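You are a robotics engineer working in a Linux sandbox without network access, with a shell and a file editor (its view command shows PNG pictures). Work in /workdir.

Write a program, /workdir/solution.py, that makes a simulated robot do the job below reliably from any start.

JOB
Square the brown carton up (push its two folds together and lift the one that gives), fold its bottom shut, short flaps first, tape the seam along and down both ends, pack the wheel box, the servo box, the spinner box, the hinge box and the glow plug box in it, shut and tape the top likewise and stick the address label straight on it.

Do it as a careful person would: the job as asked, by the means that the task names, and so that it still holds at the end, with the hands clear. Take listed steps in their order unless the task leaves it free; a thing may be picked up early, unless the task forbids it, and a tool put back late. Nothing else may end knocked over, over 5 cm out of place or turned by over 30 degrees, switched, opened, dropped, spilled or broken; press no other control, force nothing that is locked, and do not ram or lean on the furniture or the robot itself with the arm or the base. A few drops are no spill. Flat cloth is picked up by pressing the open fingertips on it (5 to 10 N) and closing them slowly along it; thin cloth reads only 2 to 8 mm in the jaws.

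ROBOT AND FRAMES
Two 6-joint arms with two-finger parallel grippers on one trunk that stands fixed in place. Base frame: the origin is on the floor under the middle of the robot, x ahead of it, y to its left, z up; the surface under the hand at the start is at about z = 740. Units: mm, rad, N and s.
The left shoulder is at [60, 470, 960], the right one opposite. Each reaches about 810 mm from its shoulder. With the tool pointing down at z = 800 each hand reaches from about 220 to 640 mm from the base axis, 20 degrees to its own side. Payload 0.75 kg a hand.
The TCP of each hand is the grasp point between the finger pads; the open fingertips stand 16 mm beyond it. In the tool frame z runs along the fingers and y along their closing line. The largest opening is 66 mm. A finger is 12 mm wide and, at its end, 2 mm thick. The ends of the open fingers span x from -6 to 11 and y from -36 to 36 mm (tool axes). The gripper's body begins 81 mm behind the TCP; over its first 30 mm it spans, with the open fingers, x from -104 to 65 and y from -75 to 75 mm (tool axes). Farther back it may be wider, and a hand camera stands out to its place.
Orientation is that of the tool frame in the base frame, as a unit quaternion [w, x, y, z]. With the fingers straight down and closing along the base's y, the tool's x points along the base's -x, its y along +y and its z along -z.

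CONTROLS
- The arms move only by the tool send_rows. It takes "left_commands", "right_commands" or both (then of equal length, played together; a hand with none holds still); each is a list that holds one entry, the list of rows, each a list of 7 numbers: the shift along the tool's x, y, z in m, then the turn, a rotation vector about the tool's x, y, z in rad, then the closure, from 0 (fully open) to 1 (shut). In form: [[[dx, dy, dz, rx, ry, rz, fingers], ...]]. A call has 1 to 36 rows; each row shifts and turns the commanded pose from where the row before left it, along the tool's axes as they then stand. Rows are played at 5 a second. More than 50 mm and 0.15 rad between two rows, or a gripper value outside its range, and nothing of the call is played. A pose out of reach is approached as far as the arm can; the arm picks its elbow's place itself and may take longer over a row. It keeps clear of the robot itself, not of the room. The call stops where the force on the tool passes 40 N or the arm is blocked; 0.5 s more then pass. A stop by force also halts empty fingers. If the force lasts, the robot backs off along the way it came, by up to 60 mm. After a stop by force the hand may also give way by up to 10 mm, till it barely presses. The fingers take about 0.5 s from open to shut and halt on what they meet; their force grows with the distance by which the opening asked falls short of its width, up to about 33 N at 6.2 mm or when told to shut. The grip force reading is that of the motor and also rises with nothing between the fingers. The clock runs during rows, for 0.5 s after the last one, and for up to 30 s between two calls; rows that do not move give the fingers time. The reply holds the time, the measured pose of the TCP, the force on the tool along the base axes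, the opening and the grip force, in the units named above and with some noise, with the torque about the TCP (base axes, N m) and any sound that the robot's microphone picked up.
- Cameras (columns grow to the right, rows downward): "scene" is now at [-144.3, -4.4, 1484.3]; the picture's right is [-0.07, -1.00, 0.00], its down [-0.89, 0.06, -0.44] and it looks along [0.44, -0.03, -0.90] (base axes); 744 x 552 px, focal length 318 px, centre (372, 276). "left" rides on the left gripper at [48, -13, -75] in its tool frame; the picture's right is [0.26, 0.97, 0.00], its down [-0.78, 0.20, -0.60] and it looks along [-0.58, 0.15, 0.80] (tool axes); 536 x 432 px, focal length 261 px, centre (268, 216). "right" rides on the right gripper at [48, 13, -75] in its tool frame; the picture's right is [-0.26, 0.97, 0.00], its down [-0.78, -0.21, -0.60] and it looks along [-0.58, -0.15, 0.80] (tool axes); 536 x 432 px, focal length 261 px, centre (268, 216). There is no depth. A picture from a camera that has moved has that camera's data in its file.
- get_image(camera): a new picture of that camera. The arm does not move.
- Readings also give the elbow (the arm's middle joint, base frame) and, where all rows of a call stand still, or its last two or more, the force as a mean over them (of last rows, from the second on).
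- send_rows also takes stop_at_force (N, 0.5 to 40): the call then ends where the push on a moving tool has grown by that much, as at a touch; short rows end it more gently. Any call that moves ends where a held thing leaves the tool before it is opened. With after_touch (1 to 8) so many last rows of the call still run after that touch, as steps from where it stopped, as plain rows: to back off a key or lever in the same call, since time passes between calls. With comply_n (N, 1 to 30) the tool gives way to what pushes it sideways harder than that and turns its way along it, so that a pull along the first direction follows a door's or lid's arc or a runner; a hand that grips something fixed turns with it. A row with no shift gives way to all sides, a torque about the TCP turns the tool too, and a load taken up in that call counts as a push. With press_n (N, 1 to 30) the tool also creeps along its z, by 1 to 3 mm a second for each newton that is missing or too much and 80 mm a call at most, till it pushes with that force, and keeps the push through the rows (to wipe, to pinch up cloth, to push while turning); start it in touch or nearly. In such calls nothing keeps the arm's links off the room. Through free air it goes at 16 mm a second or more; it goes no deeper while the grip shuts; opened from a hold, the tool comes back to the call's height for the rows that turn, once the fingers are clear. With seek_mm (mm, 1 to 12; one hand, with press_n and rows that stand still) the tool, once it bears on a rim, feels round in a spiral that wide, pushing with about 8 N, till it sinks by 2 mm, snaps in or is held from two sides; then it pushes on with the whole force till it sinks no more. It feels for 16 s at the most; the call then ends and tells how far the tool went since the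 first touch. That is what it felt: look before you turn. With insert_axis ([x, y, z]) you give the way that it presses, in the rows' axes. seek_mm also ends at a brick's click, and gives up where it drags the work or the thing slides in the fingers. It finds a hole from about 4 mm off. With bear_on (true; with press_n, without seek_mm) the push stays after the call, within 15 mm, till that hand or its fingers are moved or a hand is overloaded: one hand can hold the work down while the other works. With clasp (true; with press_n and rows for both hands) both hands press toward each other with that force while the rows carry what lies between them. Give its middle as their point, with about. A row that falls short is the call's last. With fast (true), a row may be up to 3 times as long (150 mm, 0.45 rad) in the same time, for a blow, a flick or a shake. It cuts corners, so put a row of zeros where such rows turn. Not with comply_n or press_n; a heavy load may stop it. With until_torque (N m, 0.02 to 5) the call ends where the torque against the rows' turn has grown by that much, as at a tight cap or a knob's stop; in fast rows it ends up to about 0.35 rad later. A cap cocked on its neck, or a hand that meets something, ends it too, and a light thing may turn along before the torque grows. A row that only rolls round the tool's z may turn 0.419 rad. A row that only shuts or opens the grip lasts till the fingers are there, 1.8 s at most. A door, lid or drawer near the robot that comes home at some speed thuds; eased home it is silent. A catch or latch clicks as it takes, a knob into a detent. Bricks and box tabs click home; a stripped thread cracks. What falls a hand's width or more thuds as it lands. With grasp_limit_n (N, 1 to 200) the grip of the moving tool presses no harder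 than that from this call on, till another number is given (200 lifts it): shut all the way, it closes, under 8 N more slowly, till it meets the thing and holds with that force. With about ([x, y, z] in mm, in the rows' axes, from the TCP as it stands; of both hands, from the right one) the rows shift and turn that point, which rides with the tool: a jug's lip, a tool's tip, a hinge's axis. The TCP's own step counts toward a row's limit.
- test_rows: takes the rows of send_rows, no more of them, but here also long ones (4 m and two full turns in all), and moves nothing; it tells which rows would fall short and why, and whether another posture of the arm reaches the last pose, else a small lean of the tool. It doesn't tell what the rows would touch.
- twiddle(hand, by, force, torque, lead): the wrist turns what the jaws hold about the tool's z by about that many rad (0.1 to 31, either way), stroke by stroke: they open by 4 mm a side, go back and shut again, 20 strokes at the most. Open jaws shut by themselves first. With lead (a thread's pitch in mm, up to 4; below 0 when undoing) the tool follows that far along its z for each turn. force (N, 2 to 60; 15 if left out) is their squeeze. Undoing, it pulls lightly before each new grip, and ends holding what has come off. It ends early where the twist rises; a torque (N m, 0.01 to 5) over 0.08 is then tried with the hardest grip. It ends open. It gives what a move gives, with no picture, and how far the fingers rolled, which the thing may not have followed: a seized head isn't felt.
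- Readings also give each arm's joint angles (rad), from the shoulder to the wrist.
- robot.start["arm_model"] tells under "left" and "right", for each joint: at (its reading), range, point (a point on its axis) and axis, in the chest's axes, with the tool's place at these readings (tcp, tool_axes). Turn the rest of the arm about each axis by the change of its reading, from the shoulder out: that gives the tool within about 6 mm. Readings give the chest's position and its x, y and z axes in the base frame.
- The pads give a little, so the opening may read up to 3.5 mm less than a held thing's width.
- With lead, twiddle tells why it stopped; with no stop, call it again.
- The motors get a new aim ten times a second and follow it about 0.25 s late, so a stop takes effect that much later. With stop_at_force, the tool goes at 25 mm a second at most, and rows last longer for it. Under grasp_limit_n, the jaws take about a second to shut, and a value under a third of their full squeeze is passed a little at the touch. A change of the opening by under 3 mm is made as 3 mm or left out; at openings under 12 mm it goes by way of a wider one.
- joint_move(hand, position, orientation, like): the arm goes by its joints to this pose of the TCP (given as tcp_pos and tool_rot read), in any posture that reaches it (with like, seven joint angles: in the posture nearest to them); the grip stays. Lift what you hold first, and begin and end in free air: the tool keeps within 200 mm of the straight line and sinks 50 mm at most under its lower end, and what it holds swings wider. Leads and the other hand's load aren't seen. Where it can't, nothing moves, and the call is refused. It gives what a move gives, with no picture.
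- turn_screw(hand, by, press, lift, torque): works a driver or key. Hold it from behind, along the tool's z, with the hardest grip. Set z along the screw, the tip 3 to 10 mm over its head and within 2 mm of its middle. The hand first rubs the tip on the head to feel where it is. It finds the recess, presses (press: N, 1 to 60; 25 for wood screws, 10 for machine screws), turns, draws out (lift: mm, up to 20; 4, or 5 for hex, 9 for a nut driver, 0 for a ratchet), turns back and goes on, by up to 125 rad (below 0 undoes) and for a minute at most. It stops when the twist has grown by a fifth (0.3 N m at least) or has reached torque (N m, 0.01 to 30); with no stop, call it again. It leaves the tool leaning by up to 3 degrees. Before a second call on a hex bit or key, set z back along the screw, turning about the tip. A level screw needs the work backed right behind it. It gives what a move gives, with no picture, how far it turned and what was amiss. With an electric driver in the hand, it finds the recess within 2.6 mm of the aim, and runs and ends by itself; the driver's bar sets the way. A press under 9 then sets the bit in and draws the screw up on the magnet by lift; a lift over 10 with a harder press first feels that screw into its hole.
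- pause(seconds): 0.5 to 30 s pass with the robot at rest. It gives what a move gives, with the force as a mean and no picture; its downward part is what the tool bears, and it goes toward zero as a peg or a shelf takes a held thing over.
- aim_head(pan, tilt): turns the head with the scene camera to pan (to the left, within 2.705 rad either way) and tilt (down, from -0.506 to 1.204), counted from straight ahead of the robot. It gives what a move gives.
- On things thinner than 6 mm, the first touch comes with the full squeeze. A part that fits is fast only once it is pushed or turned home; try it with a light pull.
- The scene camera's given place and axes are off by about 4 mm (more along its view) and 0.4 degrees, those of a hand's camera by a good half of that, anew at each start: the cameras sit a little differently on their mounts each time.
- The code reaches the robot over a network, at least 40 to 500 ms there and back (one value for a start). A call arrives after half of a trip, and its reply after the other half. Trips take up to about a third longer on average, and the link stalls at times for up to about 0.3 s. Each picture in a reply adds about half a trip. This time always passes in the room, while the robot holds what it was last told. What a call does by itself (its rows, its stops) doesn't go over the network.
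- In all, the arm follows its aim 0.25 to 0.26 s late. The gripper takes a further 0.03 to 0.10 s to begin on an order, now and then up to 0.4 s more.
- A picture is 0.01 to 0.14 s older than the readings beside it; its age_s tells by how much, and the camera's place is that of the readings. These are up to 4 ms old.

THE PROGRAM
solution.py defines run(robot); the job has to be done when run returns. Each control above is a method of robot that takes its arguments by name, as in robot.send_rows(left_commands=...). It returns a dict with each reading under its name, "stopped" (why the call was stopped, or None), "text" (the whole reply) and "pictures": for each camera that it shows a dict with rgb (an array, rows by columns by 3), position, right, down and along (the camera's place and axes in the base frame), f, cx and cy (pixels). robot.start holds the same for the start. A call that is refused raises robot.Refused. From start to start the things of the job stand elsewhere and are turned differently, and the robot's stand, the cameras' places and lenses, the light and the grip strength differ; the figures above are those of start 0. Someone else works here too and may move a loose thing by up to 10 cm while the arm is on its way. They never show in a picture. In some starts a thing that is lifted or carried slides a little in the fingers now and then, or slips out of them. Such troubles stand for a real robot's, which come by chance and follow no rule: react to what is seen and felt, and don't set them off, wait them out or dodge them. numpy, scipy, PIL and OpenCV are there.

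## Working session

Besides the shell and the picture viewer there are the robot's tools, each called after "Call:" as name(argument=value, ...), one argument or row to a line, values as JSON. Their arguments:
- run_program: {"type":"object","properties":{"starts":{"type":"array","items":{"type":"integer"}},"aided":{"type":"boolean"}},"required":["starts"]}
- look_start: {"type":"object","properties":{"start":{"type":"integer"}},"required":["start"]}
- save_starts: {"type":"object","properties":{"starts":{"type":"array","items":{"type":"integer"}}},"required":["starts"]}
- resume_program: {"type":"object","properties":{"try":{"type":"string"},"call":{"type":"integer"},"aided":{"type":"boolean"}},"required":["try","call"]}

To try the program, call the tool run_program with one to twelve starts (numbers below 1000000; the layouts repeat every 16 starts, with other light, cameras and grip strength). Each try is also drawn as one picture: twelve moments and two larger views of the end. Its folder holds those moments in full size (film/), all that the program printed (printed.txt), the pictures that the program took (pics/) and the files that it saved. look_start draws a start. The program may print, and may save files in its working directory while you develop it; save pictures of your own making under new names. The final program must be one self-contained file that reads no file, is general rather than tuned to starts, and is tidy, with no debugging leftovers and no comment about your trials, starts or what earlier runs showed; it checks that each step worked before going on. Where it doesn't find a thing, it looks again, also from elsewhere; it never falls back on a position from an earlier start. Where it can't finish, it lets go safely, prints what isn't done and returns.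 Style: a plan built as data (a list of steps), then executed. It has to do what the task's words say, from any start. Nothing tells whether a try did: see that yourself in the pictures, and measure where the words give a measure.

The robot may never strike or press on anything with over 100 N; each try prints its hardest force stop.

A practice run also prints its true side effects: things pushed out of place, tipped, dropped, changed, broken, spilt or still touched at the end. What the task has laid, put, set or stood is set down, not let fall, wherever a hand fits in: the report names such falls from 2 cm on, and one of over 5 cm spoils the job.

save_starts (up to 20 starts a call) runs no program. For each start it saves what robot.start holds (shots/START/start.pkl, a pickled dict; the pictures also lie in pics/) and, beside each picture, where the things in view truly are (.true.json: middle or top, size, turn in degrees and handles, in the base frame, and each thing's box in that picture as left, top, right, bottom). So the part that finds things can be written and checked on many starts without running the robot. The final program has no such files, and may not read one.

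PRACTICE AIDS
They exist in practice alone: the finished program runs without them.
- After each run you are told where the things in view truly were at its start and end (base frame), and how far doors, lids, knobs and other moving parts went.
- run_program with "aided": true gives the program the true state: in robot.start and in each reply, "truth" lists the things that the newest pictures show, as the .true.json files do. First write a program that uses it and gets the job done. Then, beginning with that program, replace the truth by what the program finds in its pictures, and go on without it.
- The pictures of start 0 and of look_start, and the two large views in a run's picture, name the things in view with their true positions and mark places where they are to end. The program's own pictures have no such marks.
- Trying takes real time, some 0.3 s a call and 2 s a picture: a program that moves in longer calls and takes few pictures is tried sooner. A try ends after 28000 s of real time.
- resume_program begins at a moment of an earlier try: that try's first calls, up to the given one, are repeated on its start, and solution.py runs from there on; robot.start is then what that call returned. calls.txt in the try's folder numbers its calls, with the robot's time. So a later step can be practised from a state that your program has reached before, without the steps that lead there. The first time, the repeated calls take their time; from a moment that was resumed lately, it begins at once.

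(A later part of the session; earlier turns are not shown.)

```bash
cd /workdir; cat src/10_core.py
```

```text
from collections import namedtuple
from copy import copy
from itertools import product

import cv2
import numpy as np
from scipy.optimize import least_squares
from scipy.spatial import cKDTree
from scipy.spatial.transform import Rotation

# Lengths are in mm, angles in rad unless a name or call says degrees. A pose is a 4x4 matrix.

PI = np.pi
X, Y, Z = np.eye(3)
rad, deg = np.radians, np.degrees
norm = np.linalg.norm

BENCH = 740.0


class Trouble(Exception):
    """A step cannot be carried out or has not worked."""


class Mishap(Trouble):
    """The same, with the hands among the things, so that they have to go back the way they came."""


class Slip(Trouble):
    """What a hand held has left its fingers, and may now lie where the hand came from."""


# ---------------------------------------------------------------- geometry

def vec(*values):
    return np.array(values, float)


def unit(v):
    return np.asarray(v, float) / norm(v)


def wrap(angle, period=2 * PI):
    return (angle + period / 2) % period - period / 2


def rot(turn):
    return cv2.Rodrigues(np.asarray(turn, float))[0]


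def rot_x(a):
    c, s = np.cos(a), np.sin(a)
    return np.array([[1, 0, 0], [0, c, -s], [0, s, c]])


def rot_y(a):
    c, s = np.cos(a), np.sin(a)
    return np.array([[c, 0, s], [0, 1, 0], [-s, 0, c]])


def rot_z(a):
    c, s = np.cos(a), np.sin(a)
    return np.array([[c, -s, 0], [s, c, 0], [0, 0, 1]])


def turn_of(matrix):
    return Rotation.from_matrix(matrix[:3, :3]).as_rotvec()


def pose(place=(0, 0, 0), axes=np.eye(3)):
    result = np.eye(4)
    result[:3, :3], result[:3, 3] = axes, place
    return result


def inverse(p):
    return pose(-p[:3, :3].T @ p[:3, 3], p[:3, :3].T)


def apply(p, points):
    return np.asarray(points, float) @ p[:3, :3].T + p[:3, 3]


def shifted(p, by):
    return pose(p[:3, 3] + by, p[:3, :3])


def turned(p, turn, about):
    return pose(about, rot(turn)) @ pose(-np.asarray(about, float)) @ p


def blend(a, b, share):
    return pose(a[:3, 3] + share * (b[:3, 3] - a[:3, 3]), a[:3, :3] @ rot(share * turn_of(inverse(a) @ b)))


def gap(a, b):
    """Distance and angle between two poses."""
    return norm(a[:3, 3] - b[:3, 3]), norm(turn_of(inverse(a) @ b))


def between(keys, parts=4):
    """Rows of numbers in even steps from each key row to the next."""
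    keys = np.array(keys, float)
    return [keys[0]] + [a + (b - a) * (k + 1) / parts for a, b in zip(keys, keys[1:]) for k in range(parts)]


def heading(angle):
    return vec(np.cos(angle), np.sin(angle), 0)


def yaw_of(v):
    return np.arctan2(v[1], v[0])


def tool_axes(along, x=None, y=None):
    """Tool axes with the fingers along a direction, and its x or its y as near as can be to a given one."""
    z = unit(along)
    x = unit(np.cross(y, z)) if x is None else unit(x - z * (x @ z))
    return np.column_stack([x, np.cross(z, x), z])


def tool_at(point, axes, tip=(0, 0, 0)):
    """The tool pose that puts a point of the tool (given in its own frame) at a point in the room."""
    return pose(point - axes @ np.asarray(tip, float), axes)


def spins(angles, axis):
    """Rotation matrices about one base axis, for an array of angles."""
    i, j = (axis + 1) % 3, (axis + 2) % 3
    m = np.zeros(angles.shape + (3, 3))
    m[..., axis, axis], m[..., i, i], m[..., j, j] = 1, np.cos(angles), np.cos(angles)
    m[..., j, i], m[..., i, j] = np.sin(angles), -np.sin(angles)
    return m


def box_distance(frame, half, points):
    """Signed distance of points from a box."""
    beyond = np.abs(apply(inverse(frame), points)) - half
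    return norm(np.maximum(beyond, 0), axis=-1) + np.minimum(beyond.max(-1), 0)


def block(low, high, frame=np.eye(4)):
    """A box as its frame and half sizes, from two opposite corners in some frame."""
    return frame @ pose((vec(*high) + low) / 2), (vec(*high) - low) / 2


# ---------------------------------------------------------------- one arm

STAND = block((-420, -900, 0), (178, 900, 833))
UPPER_ARM, FOREARM, HAND = vec(59.55, 0, 300), 300.0, 199.75
JOINT_LOW = vec(-3.054, -1.815, 0.035, -3.054, -1.832, -3.054)
JOINT_HIGH = vec(3.054, 1.221, 3.106, 3.054, 2.199, 3.054)
FULL_OPENING = 66.0


def hand_balls(width):
    """Balls (x, y, z, radius in the tool frame) that cover a hand."""
    fingers = [(2, side * (width / 2 + out), z, radius) for side in (1, -1)
               for out, z, radius in ((1, 11, 9), (5, -8, 14), (10, -33, 20), (14, -61, 27))]
    rail = [(x, y, -96, 25) for x in (-12, 17) for y in (-57, -19, 19, 57)]
    cameras = [(-82, 0, -112, 40), (-45, 0, -120, 26), (48, 0, -85, 28)]
    return np.array(fingers + rail + cameras + [(0, 0, z, 42) for z in (-135, -170, -200)], float)


class Arm:
    """Kinematics, calibration and friction model of one arm. Joint vectors are as the motors read them."""

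    def __init__(self, side, start):
        self.side = side
        self.sign = 1 if side == 'right' else -1
        self.shoulder = vec(*start['arm_model'][side]['point'][1]) + vec(*start['chest position']).round()
        self.errors = np.zeros(18)  # joint zeros (6), base shift and turn (6), camera shift and turn (6)
        self.take(start)
        self.restart()
        self.closure = 0.0
        self.hold(None)

    def take(self, reply):
        w, x, y, z = reply[self.side + '_tool_rot']
        self.read_pose = pose(reply[self.side + '_tcp_pos'], Rotation.from_quat([x, y, z, w]).as_matrix())
        self.joints = np.delete(reply[self.side + '_joint angles'], 2)
        self.width, self.force = reply[self.side + '_width'], vec(*reply[self.side + '_ft_force'])

    def hold(self, name, grasp=np.eye(4), balls=(), way_back=()):
        """Notes what the hand carries: the tool's pose and covering balls (x, y, z, radius) in the thing's frame,
        and the poses by which it is put back, the last of them after the fingers have opened."""
        self.held, self.grasp, self.load, self.way_back = name, grasp, np.reshape(balls, (-1, 4)), list(way_back)
        self.girth = self.width

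    def restart(self):
        """The commanded pose has become the measured one."""
        self.commanded = self.read_pose.copy()
        self.aim = self.joints.copy()
        self.lean = np.zeros(6)
        self.trim = np.zeros(6)

    def chain(self, q):
        """Elbow, wrist and tool pose of the ideal arm."""
        s = self.sign
        upper = rot_z(s * q[0]) @ rot_y(q[1])
        fore = upper @ rot_y(q[2])
        elbow = self.shoulder + upper @ UPPER_ARM
        wrist = elbow + FOREARM * fore[:, 2]
        axes = fore @ rot_z(s * q[3]) @ rot_y(q[4]) @ rot_z(s * q[5])
        return elbow, wrist, pose(wrist + HAND * axes[:, 2], axes)

    def ideal(self, q):
        return self.chain(q)[2]

    def balls(self, q, width=None):
        """Centres and radii of balls that cover the arm and its load, for an array of joint vectors."""
        q, s = q + self.errors[:6], self.sign
        upper = spins(s * q[..., 0], 2) @ spins(q[..., 1], 1)
        fore = upper @ spins(q[..., 2], 1)
        axes = fore @ spins(s * q[..., 3], 2) @ spins(q[..., 4], 1) @ spins(s * q[..., 5], 2)
        above = self.shoulder + vec(0.5, 0.75, 1)[:, None] * (upper @ UPPER_ARM)[..., None, :]
        links = above[..., -1:, :] + np.linspace(60, FOREARM, 5)[:, None] * fore[..., None, :, 2]
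        load = np.c_[apply(inverse(self.grasp), self.load[:, :3]), self.load[:, 3]]
        hand = np.vstack([hand_balls(self.width if width is None else width), load])
        held = links[..., -1:, :] + (hand[:, :3] + HAND * Z) @ np.swapaxes(axes, -1, -2)
        centres = apply(self.base_error(self.errors), np.concatenate([above, links, held], -2))
        return centres, np.r_[[48] * 3, [40] * 5, hand[:, 3]]

    def base_error(self, errors):
        return shifted(turned(np.eye(4), errors[9:12], self.shoulder), errors[6:9])

    def true(self, q, errors=None):
        errors = self.errors if errors is None else errors
        return self.base_error(errors) @ self.ideal(q + errors[:6])

    @property
    def at(self):
        """Where the tool truly is."""
        return self.true(self.joints) @ inverse(self.ideal(self.joints)) @ self.read_pose

    @property
    def goal(self):
        """Where the tool is meant to be."""
        return self.true(self.aim)

    def postures(self, target):
        """The joint vectors (wrist bent one way or the other) that put the tool at a true pose."""
        p, s = inverse(self.base_error(self.errors)) @ target, self.sign
        w = p[:3, 3] - HAND * p[:3, 2] - self.shoulder
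        upper = norm(UPPER_ARM)
        cosine = (w @ w - upper ** 2 - FOREARM ** 2) / (2 * upper * FOREARM)
        if abs(cosine) > 0.995:
            return []
        bend, kink = np.arccos(cosine), np.arctan2(UPPER_ARM[0], UPPER_ARM[2])
        slope = np.arctan2(np.hypot(w[0], w[1]), w[2])
        lift = slope - np.arctan2(FOREARM * np.sin(bend), upper + FOREARM * np.cos(bend)) - kink
        m = (rot_z(yaw_of(w)) @ rot_y(lift + bend + kink)).T @ p[:3, :3]
        return [vec(s * yaw_of(w), lift, bend + kink, s * np.arctan2(k * m[1, 2], k * m[0, 2]),
                    k * np.arccos(np.clip(m[2, 2], -1, 1)), s * np.arctan2(k * m[2, 1], -k * m[2, 0]))
                - self.errors[:6] for k in (1, -1)]

    @staticmethod
    def slack(q):
        return min((q - JOINT_LOW).min(), (JOINT_HIGH - q).min())

    def follow(self, poses, q=None):
        """The joints along a run of true poses, or None where the arm cannot follow it."""
        q, track = self.aim if q is None else q, []
        for p in poses:
            options = [q + wrap(option - q) for option in self.postures(p)]
            if not options:
                return None
            q = min(options, key=lambda option: np.abs(option - q).sum())
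            if self.slack(q) < 0.02:
                return None
            track.append(q)
        return track

    def ways(self, poses):
        """The joint tracks by which the arm can follow a run of true poses, each with how awkward it is."""
        if not poses or not all(self.postures(p) for p in poses):
            return []
        dense = poses[:1] + [blend(a, b, k / 3) for a, b in zip(poses, poses[1:]) for k in (1, 2, 3)]
        tracks = filter(None, (self.follow(dense, wrap(q)) for q in self.postures(poses[0])))
        return [(self.awkwardness(np.array(track)), np.array(track)) for track in tracks]

    def awkwardness(self, track):
        travel = np.abs(np.diff(track, axis=0, prepend=[self.aim])).sum()
        cramped, straight = 0.25 - self.slack(track), 0.35 - np.abs(track[:, 4]).min()
        stretched = 0.55 - track[:, 2].min()
        return 0.3 * travel + 30 * max(0, cramped) + 30 * max(0, straight) + 15 * max(0, stretched)

    def command_for(self, q):
        """Aims at these joints; returns the joints to command, given that each trails by its friction."""
        self.lean = np.clip(self.lean + (q - self.aim) / 0.0015, -1, 1)
        self.aim = q
        reach = norm((self.chain(q)[1] - self.shoulder)[:2])
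        rising = vec(-3, 2, 0, -3, -2, -4)
        falling = vec(2, 18 + 0.048 * reach, 15, 4, 4.5, 2)
        lag = (rising + falling + self.lean * (rising - falling)) / 2000
        return np.clip(q - lag - self.trim, JOINT_LOW + 0.004, JOINT_HIGH - 0.004)


# ---------------------------------------------------------------- both arms and the head

ROW_TIME, ROWS_PER_CALL = 0.2, 36
MARGIN = 25.0


def closure_for(width):
    return float(np.clip(1 - width / FULL_OPENING, 0, 1))


def choices(**values):
    """All combinations of some named values, each with a handicap that grows the later its values are listed."""
    combinations = product(*(enumerate(listed) for listed in values.values()))
    table = [(sum(rank for rank, _ in combination), dict(zip(values, (value for _, value in combination))))
             for combination in combinations]
    return sorted(table, key=lambda entry: entry[0])


# Something that one hand does, or two in step. make(cell, arm, **option) gives a hand's run of poses; two hands take
# the same of the shared options. On their way the hands keep clear of all that they are not meant to touch.
Motion = namedtuple('Motion', 'make sides width touched shared options')
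# One way for an arm to make a motion: the option taken, its run of poses, its joint track and what it costs.
Way = namedtuple('Way', 'option run track cost')
BOTH = 'left right'


def motion(sides, width, touched=('carton',), shared=choices(), **options):
    return lambda make: Motion(make, sides.split(), width, touched, shared, choices(**options))


def legs(ways, first, last=None):
    """Part of each arm's run."""
    return {arm: way.run[first:last] for arm, way in ways.items()}


class Body:
    """Moves the arms to true poses."""

    def __init__(self, robot):
        self.robot = robot
        self.left, self.right = Arm('left', robot.start), Arm('right', robot.start)
        self.arms = (self.left, self.right)
        self.heard = ''
        self.trail = []  # each arm's joints and closure, row by row, since the hands were last in free air

    def surroundings(self):
        return {'bench': block((-500, -1500, 0), (1300, 1500, BENCH - 20)), 'own stand': STAND,
                'own head': block((-320, -150, 1380), (-60, 150, 1600))}

    def obstacles(self, *touched):
        """Everything known that the hands have to keep clear of, as boxes by name."""
        return {name: box for name, box in self.surroundings().items() if name not in touched}

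    def other(self, arm):
        return self.left if arm is self.right else self.right

    def call(self, control, **arguments):
        try:
            reply = getattr(self.robot, control)(**arguments)
        except self.robot.Refused as refusal:
            raise Trouble(f'{control} was refused: {refusal}')
        self.heard = reply.get('heard') or ''
        if 'left_tcp_pos' in reply:
            for arm in self.arms:
                arm.take(reply)
        return reply

    def wait(self, seconds):
        self.call('pause', seconds=seconds)

    def go_by_joints(self, arm, q):
        target = arm.ideal(q)
        x, y, z, w = Rotation.from_matrix(target[:3, :3]).as_quat().tolist()
        reply = self.call('joint_move', hand=arm.side, position=target[:3, 3].tolist(), orientation=[w, x, y, z],
                          like=np.insert(q, 2, 0).tolist())
        arm.restart()
        self.trail = []
        if reply['stopped']:
            raise Trouble(f"the {arm.side} arm was stopped: {reply['stopped']}")
        arm.commanded = target

    def anchor(self, arm):
        """Makes the commanded pose known again, with the hand in free air."""
        self.go_by_joints(arm, arm.joints - vec(0, 0.015, 0.005, 0, 0, 0))

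    def play(self, tracks, widths=None):
        """Plays joint tracks, one entry a row."""
        count = max(len(track) for track in tracks.values())
        tracks = {arm: list(track) + [track[-1]] * (count - len(track)) for arm, track in tracks.items()}
        poses, closures, strides, before = {}, {}, [], {arm: (arm.aim, arm.closure) for arm in self.arms}
        for arm, track in tracks.items():
            strides.append(np.abs(np.diff(track, axis=0, prepend=[arm.aim])).max(1))
            poses[arm] = [arm.commanded] + [arm.ideal(arm.command_for(q)) for q in track]
            width = (widths or {}).get(arm)
            closures[arm] = ([arm.closure] * count if width is None else
                             [closure_for(w) for w in np.broadcast_to(width, count)])
        trail = [before] + [{**before, **{arm: (tracks[arm][i], closures[arm][i]) for arm in tracks}} for i in range(count)]
        rows = {arm: [] for arm in tracks}
        for i in range(count):
            steps = [gap(p[i], p[i + 1]) for p in poses.values()]
            parts = int(max(*(max(d / 49, a / 0.147) for d, a in steps), np.max(strides, 0)[i] / 0.28)) + 1
            for arm, p in poses.items():
                for k in range(parts):
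                    step = inverse(blend(p[i], p[i + 1], k / parts)) @ blend(p[i], p[i + 1], (k + 1) / parts)
                    rows[arm].append([*(step[:3, 3] / 1000).tolist(), *turn_of(step).tolist(), closures[arm][i]])
        for first in range(0, len(rows[arm]), ROWS_PER_CALL):
            commands = {arm.side + '_commands': [rows[arm][first:first + ROWS_PER_CALL]] for arm in tracks}
            reply = self.call('send_rows', **commands)
            for arm in tracks:
                arm.closure = commands[arm.side + '_commands'][0][-1][6]
            stop = reply['stopped'] or next((key for key in reply if 'out of reach' in key), None)
            if stop:
                for arm in tracks:
                    arm.restart()
                reached = np.argmin([sum(norm(row[arm][0] - arm.joints) for arm in tracks) for row in trail])
                self.trail += trail[:reached + 1]
                raise (Slip if 'left the tool' in stop else Mishap)(f'a move was cut short: {stop}')
        self.trail += trail
        for arm in tracks:
            arm.commanded = poses[arm][-1]

    def retrace(self):
        """Undoes what the hands, fingers and all, have done since they were last in free air."""
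        trail = self.trail[::-1]
        for arm in self.arms:
            self.anchor(arm)
        if trail:
            self.play({arm: [row[arm][0] for row in trail] for arm in self.arms},
                      {arm: [FULL_OPENING * (1 - row[arm][1]) for row in trail] for arm in self.arms})
        for arm in self.arms:
            if arm.closure < 1:
                arm.hold(None)

    def withdraw(self):
        """Opens the hands a little, and draws them straight back and then up, as far as there is room."""
        for arm in self.arms:
            arm.hold(None)
            self.anchor(arm)
        self.grip({arm: max(arm.width, 20) for arm in self.arms})
        for arm in self.arms:
            for length, height in product((60, 30, 0), (280, 200, 120)):
                back = shifted(arm.goal, -length * arm.goal[:3, 2])
                route = [back, shifted(back, max(0, BENCH + height - back[2, 3]) * Z)]
                track = arm.follow(route)
                if track and min(self.gaps(arm, np.array(track), None, self.obstacles('carton'), ()).values()) > -12:
                    self.move({arm: route}, speed=100)
                    break

    def move(self, routes, speed=150, widths=None, dwell=0):
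        """Follows routes of true poses in straight lines, the arms keeping step.
        The speed, and a hand's width, is one number or one for each pose of the route."""
        routes = {arm: [arm.goal] + (route if isinstance(route, list) else [route]) for arm, route in routes.items()}
        poses, done = {arm: [] for arm in routes}, []
        count = max(len(route) for route in routes.values()) - 1
        for i, pace in enumerate(np.broadcast_to(speed, count)):
            ends = {arm: (route[min(i, len(route) - 1)], route[min(i + 1, len(route) - 1)])
                    for arm, route in routes.items()}
            time = max(max(d / pace, a / 0.65) for d, a in (gap(*leg) for leg in ends.values()))
            shares = np.linspace(0, 1, max(1, int(np.ceil(time / ROW_TIME - 0.05))) + 1)[1:]
            done += list(i + shares)
            for arm, leg in ends.items():
                poses[arm] += [blend(*leg, share) for share in shares]
        tracks = {arm: arm.follow(poses[arm]) for arm in routes}
        for arm, track in tracks.items():
            if track is None:
                raise Mishap(f'the {arm.side} arm cannot reach {routes[arm][-1][:3, 3].round()}')
        widths = {arm: np.interp(done + done[-1:] * dwell, 1 + np.arange(np.size(w)), np.ravel(w))
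                  for arm, w in (widths or {}).items()}
        self.play({arm: track + [track[-1]] * dwell for arm, track in tracks.items()}, widths)

    def grip(self, widths, rows=4):
        self.play({arm: [arm.aim] * rows for arm in widths}, widths)

    def settle(self, *arms, within=1.2, tries=2):
        """Works off what is left between where the hands are and where they are meant to be."""
        for _ in range(tries):
            off = [arm for arm in arms if gap(arm.at, arm.goal)[0] > within]
            if not off:
                return
            for arm in off:
                miss = arm.joints - arm.aim
                moved = np.abs(miss) > 0.0012
                same_way = moved & (np.sign(-miss) == np.sign(arm.lean))
                arm.trim = np.clip(arm.trim + np.where(same_way, miss, 0), -0.06, 0.06)
                arm.lean = np.where(moved, np.sign(-miss), arm.lean)
            self.play({arm: [arm.aim] * 2 for arm in off})

    def gaps(self, arm, track, width, obstacles, others):
        """How near an arm's track comes to each obstacle, and to the other arm on its track."""
        centres, radii = arm.balls(track, width)
        gaps = {name: (box_distance(*box, centres) - radii).min() for name, box in obstacles.items()}
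        if len(others):
            far_centres, far_radii = self.other(arm).balls(np.array(others), width)
            spans = norm(centres[::3, :, None] - far_centres[::3, None], axis=-1) - radii[:, None] - far_radii
            gaps['other arm'] = spans.min()
        return gaps

    def best_way(self, arm, make, options, width, obstacles, others=()):
        """Of the runs that the options give, the one that suits the arm best and leaves it most room."""
        best = None
        for handicap, option in options:
            if best and handicap + 1 > best.cost:
                break
            run = make(self, arm, **option)
            for awkwardness, track in arm.ways(run):
                gaps = vec(*self.gaps(arm, track, width, obstacles, others).values())
                cost = handicap + awkwardness + 0.4 * np.maximum(0, 12 - gaps).sum()
                if gaps.min() > -12 and (best is None or cost < best.cost):
                    best = Way(option, run, track, cost)
        return best

    def weigh(self, action, **details):
        """The least cost at which a motion can be made, and each arm's way in it."""
        arms, obstacles = [getattr(self, side) for side in action.sides], self.obstacles(*action.touched)
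        least, best = np.inf, None
        for handicap, common in action.shared:
            if handicap + 2 > least:
                break
            ways, others = {}, [self.other(arms[0]).aim] if len(arms) == 1 and 'other arm' not in action.touched else ()
            for arm in arms:
                options = [(rank, {**option, **common, **details}) for rank, option in action.options]
                way = self.best_way(arm, action.make, options, action.width, obstacles, others)
                if not way:
                    break
                ways[arm], others = way, way.track
            cost = handicap + sum(way.cost for way in ways.values())
            if len(ways) == len(arms) and cost < least:
                least, best = cost, ways
        return least, best

    def choose(self, action, **details):
        ways = self.weigh(action, **details)[1]
        if not ways:
            raise Trouble(f'no way is found for the {action.make.__name__.replace("_", " ")}')
        return ways

    def supposing(self, **changes):
        """A copy to plan with, in which some things are otherwise."""
        supposed = copy(self)
        vars(supposed).update(changes)
        return supposed

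    def visit(self, targets, widths=None):
        """Swings each hand that can get there to the best of some poses. Returns the arms that went."""
        ways = {arm: self.best_way(arm, lambda *_, target: [target], choices(target=poses), None, self.obstacles())
                for arm, poses in targets.items()}
        ways = {arm: way for arm, way in ways.items() if way}
        if ways:
            self.trail = []
            self.swing(ways, widths)
        return list(ways)

    def pinch(self, name, widths, tolerance):
        """Shuts hands on a thing, of which each is to find a known width between its fingers."""
        self.grip(dict.fromkeys(widths, 0))
        if any(abs(arm.width - width) > tolerance for arm, width in widths.items()):
            raise Mishap(f'the fingers have missed the {name}')

    def make_sure_of(self, arm):
        """Checks, in free air, that a hand still has what it took."""
        name = arm.held
        if arm.width < arm.girth - 6:
            arm.hold(None)
            raise Trouble(f'the {name} has slipped out of the fingers')

    def put_back(self, arm):
        """Sets down what a hand holds where it was taken from."""
        route, ways = arm.way_back, arm.ways(arm.way_back)
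        if not ways:
            raise Trouble(f'no way is found to put the {arm.held} back')
        cost, track = min(ways, key=lambda way: way[0])
        self.trail = []
        self.swing({arm: Way(None, route, track, cost)})
        self.move({arm: route[1:-1]}, speed=np.linspace(160, 90, len(route) - 2), dwell=1)
        self.grip({arm: arm.girth + 18})
        arm.hold(None)
        self.move({arm: route[-1]})

    def detour(self, arm, end, others):
        """A short, smooth curve of joint vectors to the end that keeps clear of everything known."""
        boxes = [*self.obstacles().values(), block((-500, -1500, 0), (1300, 1500, BENCH + 55))]
        far_centres, far_radii = self.other(arm).balls(np.array(others))
        far = cKDTree(far_centres.reshape(-1, 3))

        def clearance(q):
            centres, radii = arm.balls(q)
            spans, which = far.query(centres, distance_upper_bound=150)
            gaps = [spans - np.take(far_radii, which, mode='wrap')] + [box_distance(*box, centres) for box in boxes]
            return np.stack([(each - radii).min(-1) for each in gaps], -1)

        s = np.linspace(0, 1, 33)[:, None]
        straight = arm.aim + s * (end - arm.aim)
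        bumps = np.hstack([3 * s * (1 - s) ** 2, 3 * s ** 2 * (1 - s)])
        first, last = clearance(straight[[0, -1]])
        rise = min(150, 0.5 * norm(arm.balls(end)[0] - arm.balls(arm.aim)[0], axis=1).mean())
        wanted = np.minimum(MARGIN, np.minimum(first + rise * s, last + rise * (1 - s)))

        def judge(bends):
            curves = straight + bumps @ bends
            short = np.maximum(0, wanted - clearance(curves)).max(-1)
            beyond = np.maximum(0, np.maximum(JOINT_LOW + 0.02 - curves, curves - JOINT_HIGH + 0.02))
            length = norm(np.diff(curves, axis=1) * (2, 2, 1.5, 1, 1, 1), axis=2).sum(1)
            return length + 0.04 * short.sum(1) + 0.1 * short.max(1) + 50 * beyond.sum((1, 2)), short.max(1)

        dice = np.random.default_rng(0)
        best = np.zeros((2, 6))
        for spread in (0.3, 0.7, 1.2):
            if judge(best[None])[1][0] < 6:
                return straight + bumps @ best
            middle, scatter = np.tile(vec(0, -0.3, -0.1, 0, 0, 0), (2, 1)), np.full((2, 6), spread)
            for _ in range(8):
                bends = np.concatenate([[best], middle + scatter * dice.normal(size=(31, 2, 6))])
                elite = bends[np.argsort(judge(bends)[0])[:6]]
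                best, middle, scatter = elite[0], elite.mean(0), 0.5 * scatter + 0.5 * elite.std(0)
        if judge(best[None])[1][0] > MARGIN - 6:
            raise Trouble(f'the {arm.side} arm finds no free way to {arm.true(end)[:3, 3].round()}')
        return straight + bumps @ best

    def swing(self, ways, widths=None, speed=240, turning=0.7):
        """Goes through free air to where each arm's way begins. Empty hands open to their widths meanwhile."""
        tracks, widths = {}, {arm: width for arm, width in (widths or {}).items() if not arm.held}
        for arm, way in ways.items():
            other = self.other(arm)
            others = tracks.get(other, [other.aim, ways[other].track[0] if other in ways else other.aim])
            curve = self.detour(arm, way.track[0], others)
            poses = [arm.ideal(q) for q in curve]
            steps = np.array([gap(a, b) for a, b in zip(poses, poses[1:])]) / (speed, turning)
            times = np.maximum(steps.max(1), np.abs(np.diff(curve, axis=0)).max(1) / (1.7 * turning))
            clock = np.r_[0, np.cumsum(times + 1e-6)]
            ticks = np.linspace(0, clock[-1], int(np.ceil(clock[-1] / ROW_TIME)) + 1)
            tracks[arm] = np.column_stack([np.interp(ticks, clock, joint) for joint in curve.T])
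        for arm, track in tracks.items():
            straight = np.flatnonzero(np.abs(track[:, 4]) < 0.25)
            if len(straight) and track[:, 4].min() < 0 < track[:, 4].max():
                # Rows cannot lead a wrist through its straight position, so the robot's joint move does that stretch.
                self.play({arm: track[:straight[0] + 1]}, widths)
                self.go_by_joints(arm, track[straight[-1]])
                tracks[arm] = track[straight[-1]:]
        self.play({arm: track[min(1, len(track) - 1):] for arm, track in tracks.items()}, widths)
        for arm in ways:
            if np.abs(arm.joints - arm.aim).max() > 0.3:
                self.go_by_joints(arm, arm.aim)
```

```bash
cd /workdir; cat src/40_cell.py; cat src/90_plan.py
```

```text
# ---------------------------------------------------------------- the robot with what it knows of the bench

HEAD_PAN, HEAD_TILT = -0.1, 0.9

# From where (x, y, z) a hand's camera looks at which point (x, y) of the mat, y toward the arm's own side, and
# the camera's roll in degrees. They differ so that every joint's zero shows.
OUTLOOKS = [(-110, 150, 290, 30, 50, -160), (-180, 330, 310, -90, 200, -140), (-40, 340, 230, -90, 90, -70),
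            (-170, 190, 240, -10, 80, -50), (-130, 190, 280, -40, 190, 50), (-110, 120, 300, -50, 30, 80),
            (-170, 350, 270, 10, 200, 70), (-30, 380, 280, 10, 30, 120)]


class Cell(Body):
    """Looks for the things of the job and remembers where they are."""

    def __init__(self, robot):
        super().__init__(robot)
        self.mounts = {arm: View(robot.start['pictures'][arm.side], arm).mount for arm in self.arms}
        self.head_errors = np.zeros(6)
        self.greys = {}
        self.doubtful = self.mat = self.carton = self.gun = self.gun_place = self.label = self.label_on_top = None
        self.boxes = {}  # those on the bench: frame and size as they lie
        self.attempt = 0  # how often the present step has failed

    @property
    def taping_place(self):
        """Where the right arm can run the gun over the carton, clear of the leaflet and of the bench's front edge."""
        return vec(np.clip(380, self.mat[0, 3] - 85, self.mat[0, 3] - 20), -92, rad(140))

    @property
    def packing_place(self):
        """Where the left arm can reach all over the carton's floor."""
        x, shoulder = np.clip(355, self.mat[0, 3] - 85, self.mat[0, 3] - 20), self.left.shoulder
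        return vec(x, shoulder[1] - np.sqrt(540 ** 2 - (x - shoulder[0]) ** 2), rad(67))

    def leaflet(self, thickness):
        return block((0, -210, 0), (thickness, 210, 320), self.mat @ pose((LEAFLET_FOOT, 20, 0), rot_y(0.42)))

    def surroundings(self):
        known = super().surroundings()
        if self.mat is not None:
            known['leaflet'] = self.leaflet(80)
            known['wall'] = block((275, -1500, 0), (600, 1500, 1500), self.mat)
            known['side table'] = block((-400, -1400, 0), (300, -660, 110), self.mat)
        if self.carton:
            known['carton'] = self.carton.bounds
        if self.gun is not None and self.right.held != 'tape gun':
            known['gun handle'] = block((-58, -12, -GUN_HEIGHT), (80, 12, 18), self.gun)
            known['gun head'] = block((76, -46, -GUN_HEIGHT), (250, 82, 27), self.gun)
        if self.label is not None:
            known['feeder'] = block(FEEDER[0, 0], FEEDER[0, -1], self.label)
            known['label'] = block(-LABEL_HALF - Z, LABEL_HALF + Z, self.label)
        for name, (frame, lie) in self.boxes.items():
            if name != self.left.held:
                known[name] = block(lie * (-0.5, -0.5, 0), lie * (0.5, 0.5, 1), frame)
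        return known

    def look(self, arm=None):
        """A view from an arm's camera, or from the head."""
        camera, self.trail = arm.side if arm else 'scene', []
        picture = self.call('get_image', camera=camera)['pictures'][camera]
        centres, radii = zip(*(each.balls(each.joints) for each in self.arms))
        view = View(picture, arm, (np.vstack(centres), np.concatenate(radii)))
        if self.mat is not None:
            view.screens = (STAND, self.leaflet(20))
        if not arm:
            view.pose = view.placed(self.head_errors)
            view.doubtful = view.doubtful if self.doubtful is None else self.doubtful
        return view.balance(self.greys[camera]) if camera in self.greys else view

    def camera_at(self, arm, eye, target, roll):
        """The tool pose from which the hand's camera looks at a target."""
        return pose(eye, tool_axes(target - eye, y=heading(roll))) @ inverse(self.mounts[arm])

    def park(self, *arms):
        """Takes empty hands up and to the sides, out of the head's view of the bench."""
        spots = {arm: [pose((330, -arm.sign * 420, 1080), tool_axes(-Z, x=x)) for x in (-X, arm.sign * Y, X)]
                 for arm in arms or self.arms if not arm.held and gap(arm.goal, pose((330, -arm.sign * 420, 1080)))[0] > 5}
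        self.visit(spots)

    def hands_are_clear(self):
        return all(not arm.held and min(self.gaps(arm, arm.joints[None], None, self.obstacles(), ()).values()) > 30
                   for arm in self.arms)

    def find(self, name, finder, arm, near):
        """What a finder makes of the head's view; failing that, with the hands out of the way; failing that, of an
        arm's views from several sides of a point."""
        def views():
            yield self.look()
            self.park()
            yield self.look()
            toward = yaw_of(arm.shoulder - near)
            for turn in (0, 0.8, -0.8):
                eye = near + 130 * heading(toward + turn) + 300 * Z
                if not arm.held and self.visit({arm: [self.camera_at(arm, eye, near, toward + turn + roll)
                                                      for roll in (PI, 2, -2, 0)]}, {arm: FULL_OPENING}):
                    yield self.look(arm)

        for view in views():
            found = finder(view)
            if found is not None:
                return found
        raise Trouble(f'the {name} is not to be seen')

    def see_carton(self, *others):
        """Finds the carton, which is about as it is taken to be, or in one of some other states."""
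        self.carton = self.find('carton', lambda view: find_carton(view, (self.carton, *others)),
                                self.right, self.carton.base[:3, 3])
        return self.carton

    def carton_stays(self):
        """Whether the carton is still where it was last seen; if not, it is found again."""
        seen = self.carton.fitted(self.look())
        distance, angle = gap(seen.frame, self.carton.frame)
        if seen.support > 0.55 and distance < 7 and angle < 0.07:
            return True
        self.park()
        self.see_carton()
        return False

    def box_in(self, view, name, region):
        if self.carton:
            view.doubtful = np.maximum(view.doubtful, view.covered_by(self.carton.shape, 3))
        return find_box(view, name, region, self.mat)

    def see_box(self, name, view=None):
        region = self.mat @ pose((60, 200, 0)), (260, 420)
        self.boxes[name] = (view and self.box_in(view, name, region)) or self.find(
            name, lambda seen: self.box_in(seen, name, region), self.left, apply(self.mat, (0, 380, 0)))

    def see_gun(self):
        def anywhere(view):
            found = (find_gun(view, (self.mat @ pose((60, y, 0)), (230, 170))) for y in (-440, -600, -250, -60))
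            return next((frame for frame in found if frame is not None), None)

        self.gun = self.find('tape gun', anywhere, self.right, apply(self.mat, (90, -440, 0)))

    def see_label(self):
        region = self.mat @ pose((120, -320, 0)), (170, 100)
        self.label = self.find('label', lambda view: find_label(view, region), self.right, region[0][:3, 3])

    def approach(self, action, stays=None, **details):
        """Swings to the start of the best ways and looks whether the thing to be handled (the carton, unless another
        look is given) stays where it was. Plans anew if not. Returns the ways, with their runs brought up to date."""
        for _ in range(3):
            ways, self.trail = self.choose(action, **details), []
            self.swing(ways, dict.fromkeys(ways, action.width))
            if (stays or self.carton_stays)():
                return {arm: way._replace(run=action.make(self, arm, **way.option)) for arm, way in ways.items()}
        raise Trouble(f'the {action.touched[0]} keeps turning up elsewhere')


def survey(cell):
    """Finds the mat and the flat carton, and calibrates the cameras and arms by them."""
    for arm in cell.arms:
        cell.anchor(arm)
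    cell.call('aim_head', pan=HEAD_PAN, tilt=HEAD_TILT)
    cell.park()
    scene = cell.look()
    cell.greys['scene'] = bench_grey([scene])
    cell.mat = find_mat(scene.balance(cell.greys['scene']))
    cell.carton = Carton('lying', plan_of(cell.mat), FLAT)
    if cell.carton.sought(scene).support < 0.5:
        raise Trouble('the flat carton is not to be seen')
    cell.carton = cell.carton.sought(scene)
    views = []
    for x, y, z, to_x, to_y, roll in OUTLOOKS:
        x = max(x, 235 - cell.mat[0, 3])  # nearer than that, a hand would meet its own shoulder
        spots = {arm: [cell.camera_at(arm, apply(cell.mat, (x, -arm.sign * y, z)),
                                      apply(cell.mat, (to_x, -arm.sign * to_y, 0)), -arm.sign * rad(roll))]
                 for arm in cell.arms}
        views += [cell.look(arm) for arm in cell.visit(spots)]
    for arm in cell.arms:
        cell.greys[arm.side] = bench_grey([view for view in views if view.arm is arm])
    views = [scene] + [view.balance(cell.greys[view.arm.side]) for view in views]
    cell.mat, errors, agreeing = calibrate(views, cell.mat, cell.carton.plan)
    if agreeing['scene'] < 80 or min(agreeing[arm.side] for arm in cell.arms) < 400:
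        raise Trouble('the cameras do not agree on the mat')
    cell.head_errors = errors['scene']
    for arm in cell.arms:
        arm.errors = errors[arm.side]
    cell.park()


def find_things(cell):
    """Finds the things of the job, and notes what else looks like card to the head."""
    scene = cell.look()
    cell.see_carton()
    for name in BOXES:
        cell.see_box(name, scene)
    cell.see_gun()
    cell.gun_place = cell.gun
    cell.see_label()
    drawings = (cardlike(scene) > 0.3) & (scene.covered_by(cell.carton.shape, 4) == 0)
    drawings &= scene.covered_by(apply(cell.leaflet(20)[0], SIGNS * cell.leaflet(20)[1])[None]) > 0
    cell.doubtful = np.float32(cv2.dilate(np.uint8(drawings), np.ones((7, 7), np.uint8)))
# ---------------------------------------------------------------- the plan

Step = namedtuple('Step', 'name act check details needed', defaults=[(), True])
TRIES = 3


def closing(end, deepest, hold):
    return [Step(f'fold the short {end} flaps', fold_short_flaps, short_flaps_are_in, (deepest, hold)),
            Step(f'fold the long {end} flaps', fold_long_flaps, long_flaps_are_in),
            Step(f'take the tape gun for the {end}', take_gun, holds_gun),
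            Step(f'tape the {end}', tape_seam, is_taped),
            Step(f'put the tape gun back after the {end}', return_gun, gun_is_back, needed=False),
            Step(f"make sure of the {end} tape's hidden end", mend_tape, hidden_end_is_taped)]


PLAN = [Step('survey the bench', survey, lambda cell: cell.head_errors.any()),
        Step('find the things', find_things, lambda cell: cell.doubtful is not None),
        Step('make room for the carton', make_room, has_room),
        Step('square the carton up', square_up, is_squared),
        Step('stand it bottom up', stand_up, is_stood_up),
        *closing('bottom', 172, 6),
        Step('turn the carton over', turn_over, is_upright),
        Step('spread its long flaps', spread_long_flaps, long_flaps_are_out),
        *(Step(f'pack the {name}', pack, is_packed, (name,)) for name in SLOTS),
        Step('bring the carton back for taping', bring_to_taping, is_at_taping),
        *closing('top', 155, 20),
        Step('take the label', take_label, holds_label),
        Step('stick it on', stick_label, label_is_on),
        Step('take the hands clear', Cell.park, Cell.hands_are_clear)]


def carry_out(cell, step):
    """Does a step and checks it, a few times if need be. Returns what was amiss in the end, or None."""
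    for cell.attempt in range(TRIES):
        amiss = 'it has not worked'
        try:
            try:
                step.act(cell, *step.details)
            except Trouble as trouble:
                amiss = str(trouble)
                if isinstance(trouble, Mishap):
                    cell.retrace()
                elif isinstance(trouble, Slip):
                    cell.withdraw()
            if step.check(cell, *step.details):
                return None
        except Trouble as trouble:
            amiss = str(trouble)
    return amiss


def let_go(cell):
    """Puts back what the hands hold and takes them clear, as far as that can be done."""
    for arm in cell.arms:
        try:
            if arm.held:
                cell.put_back(arm)
            cell.park(arm)
        except Trouble as trouble:
            print(f'The {arm.side} hand could not be taken clear: {trouble}.')


def run(robot):
    cell = Cell(robot)
    for number, step in enumerate(PLAN):
        amiss = carry_out(cell, step)
        if amiss:
            let_go(cell)
            print(f'Could not {step.name}: {amiss}.')
        if amiss and (step.needed or any(arm.held for arm in cell.arms)):
            print('Not done:', '; '.join(step.name for step in PLAN[number:]))
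            return
```

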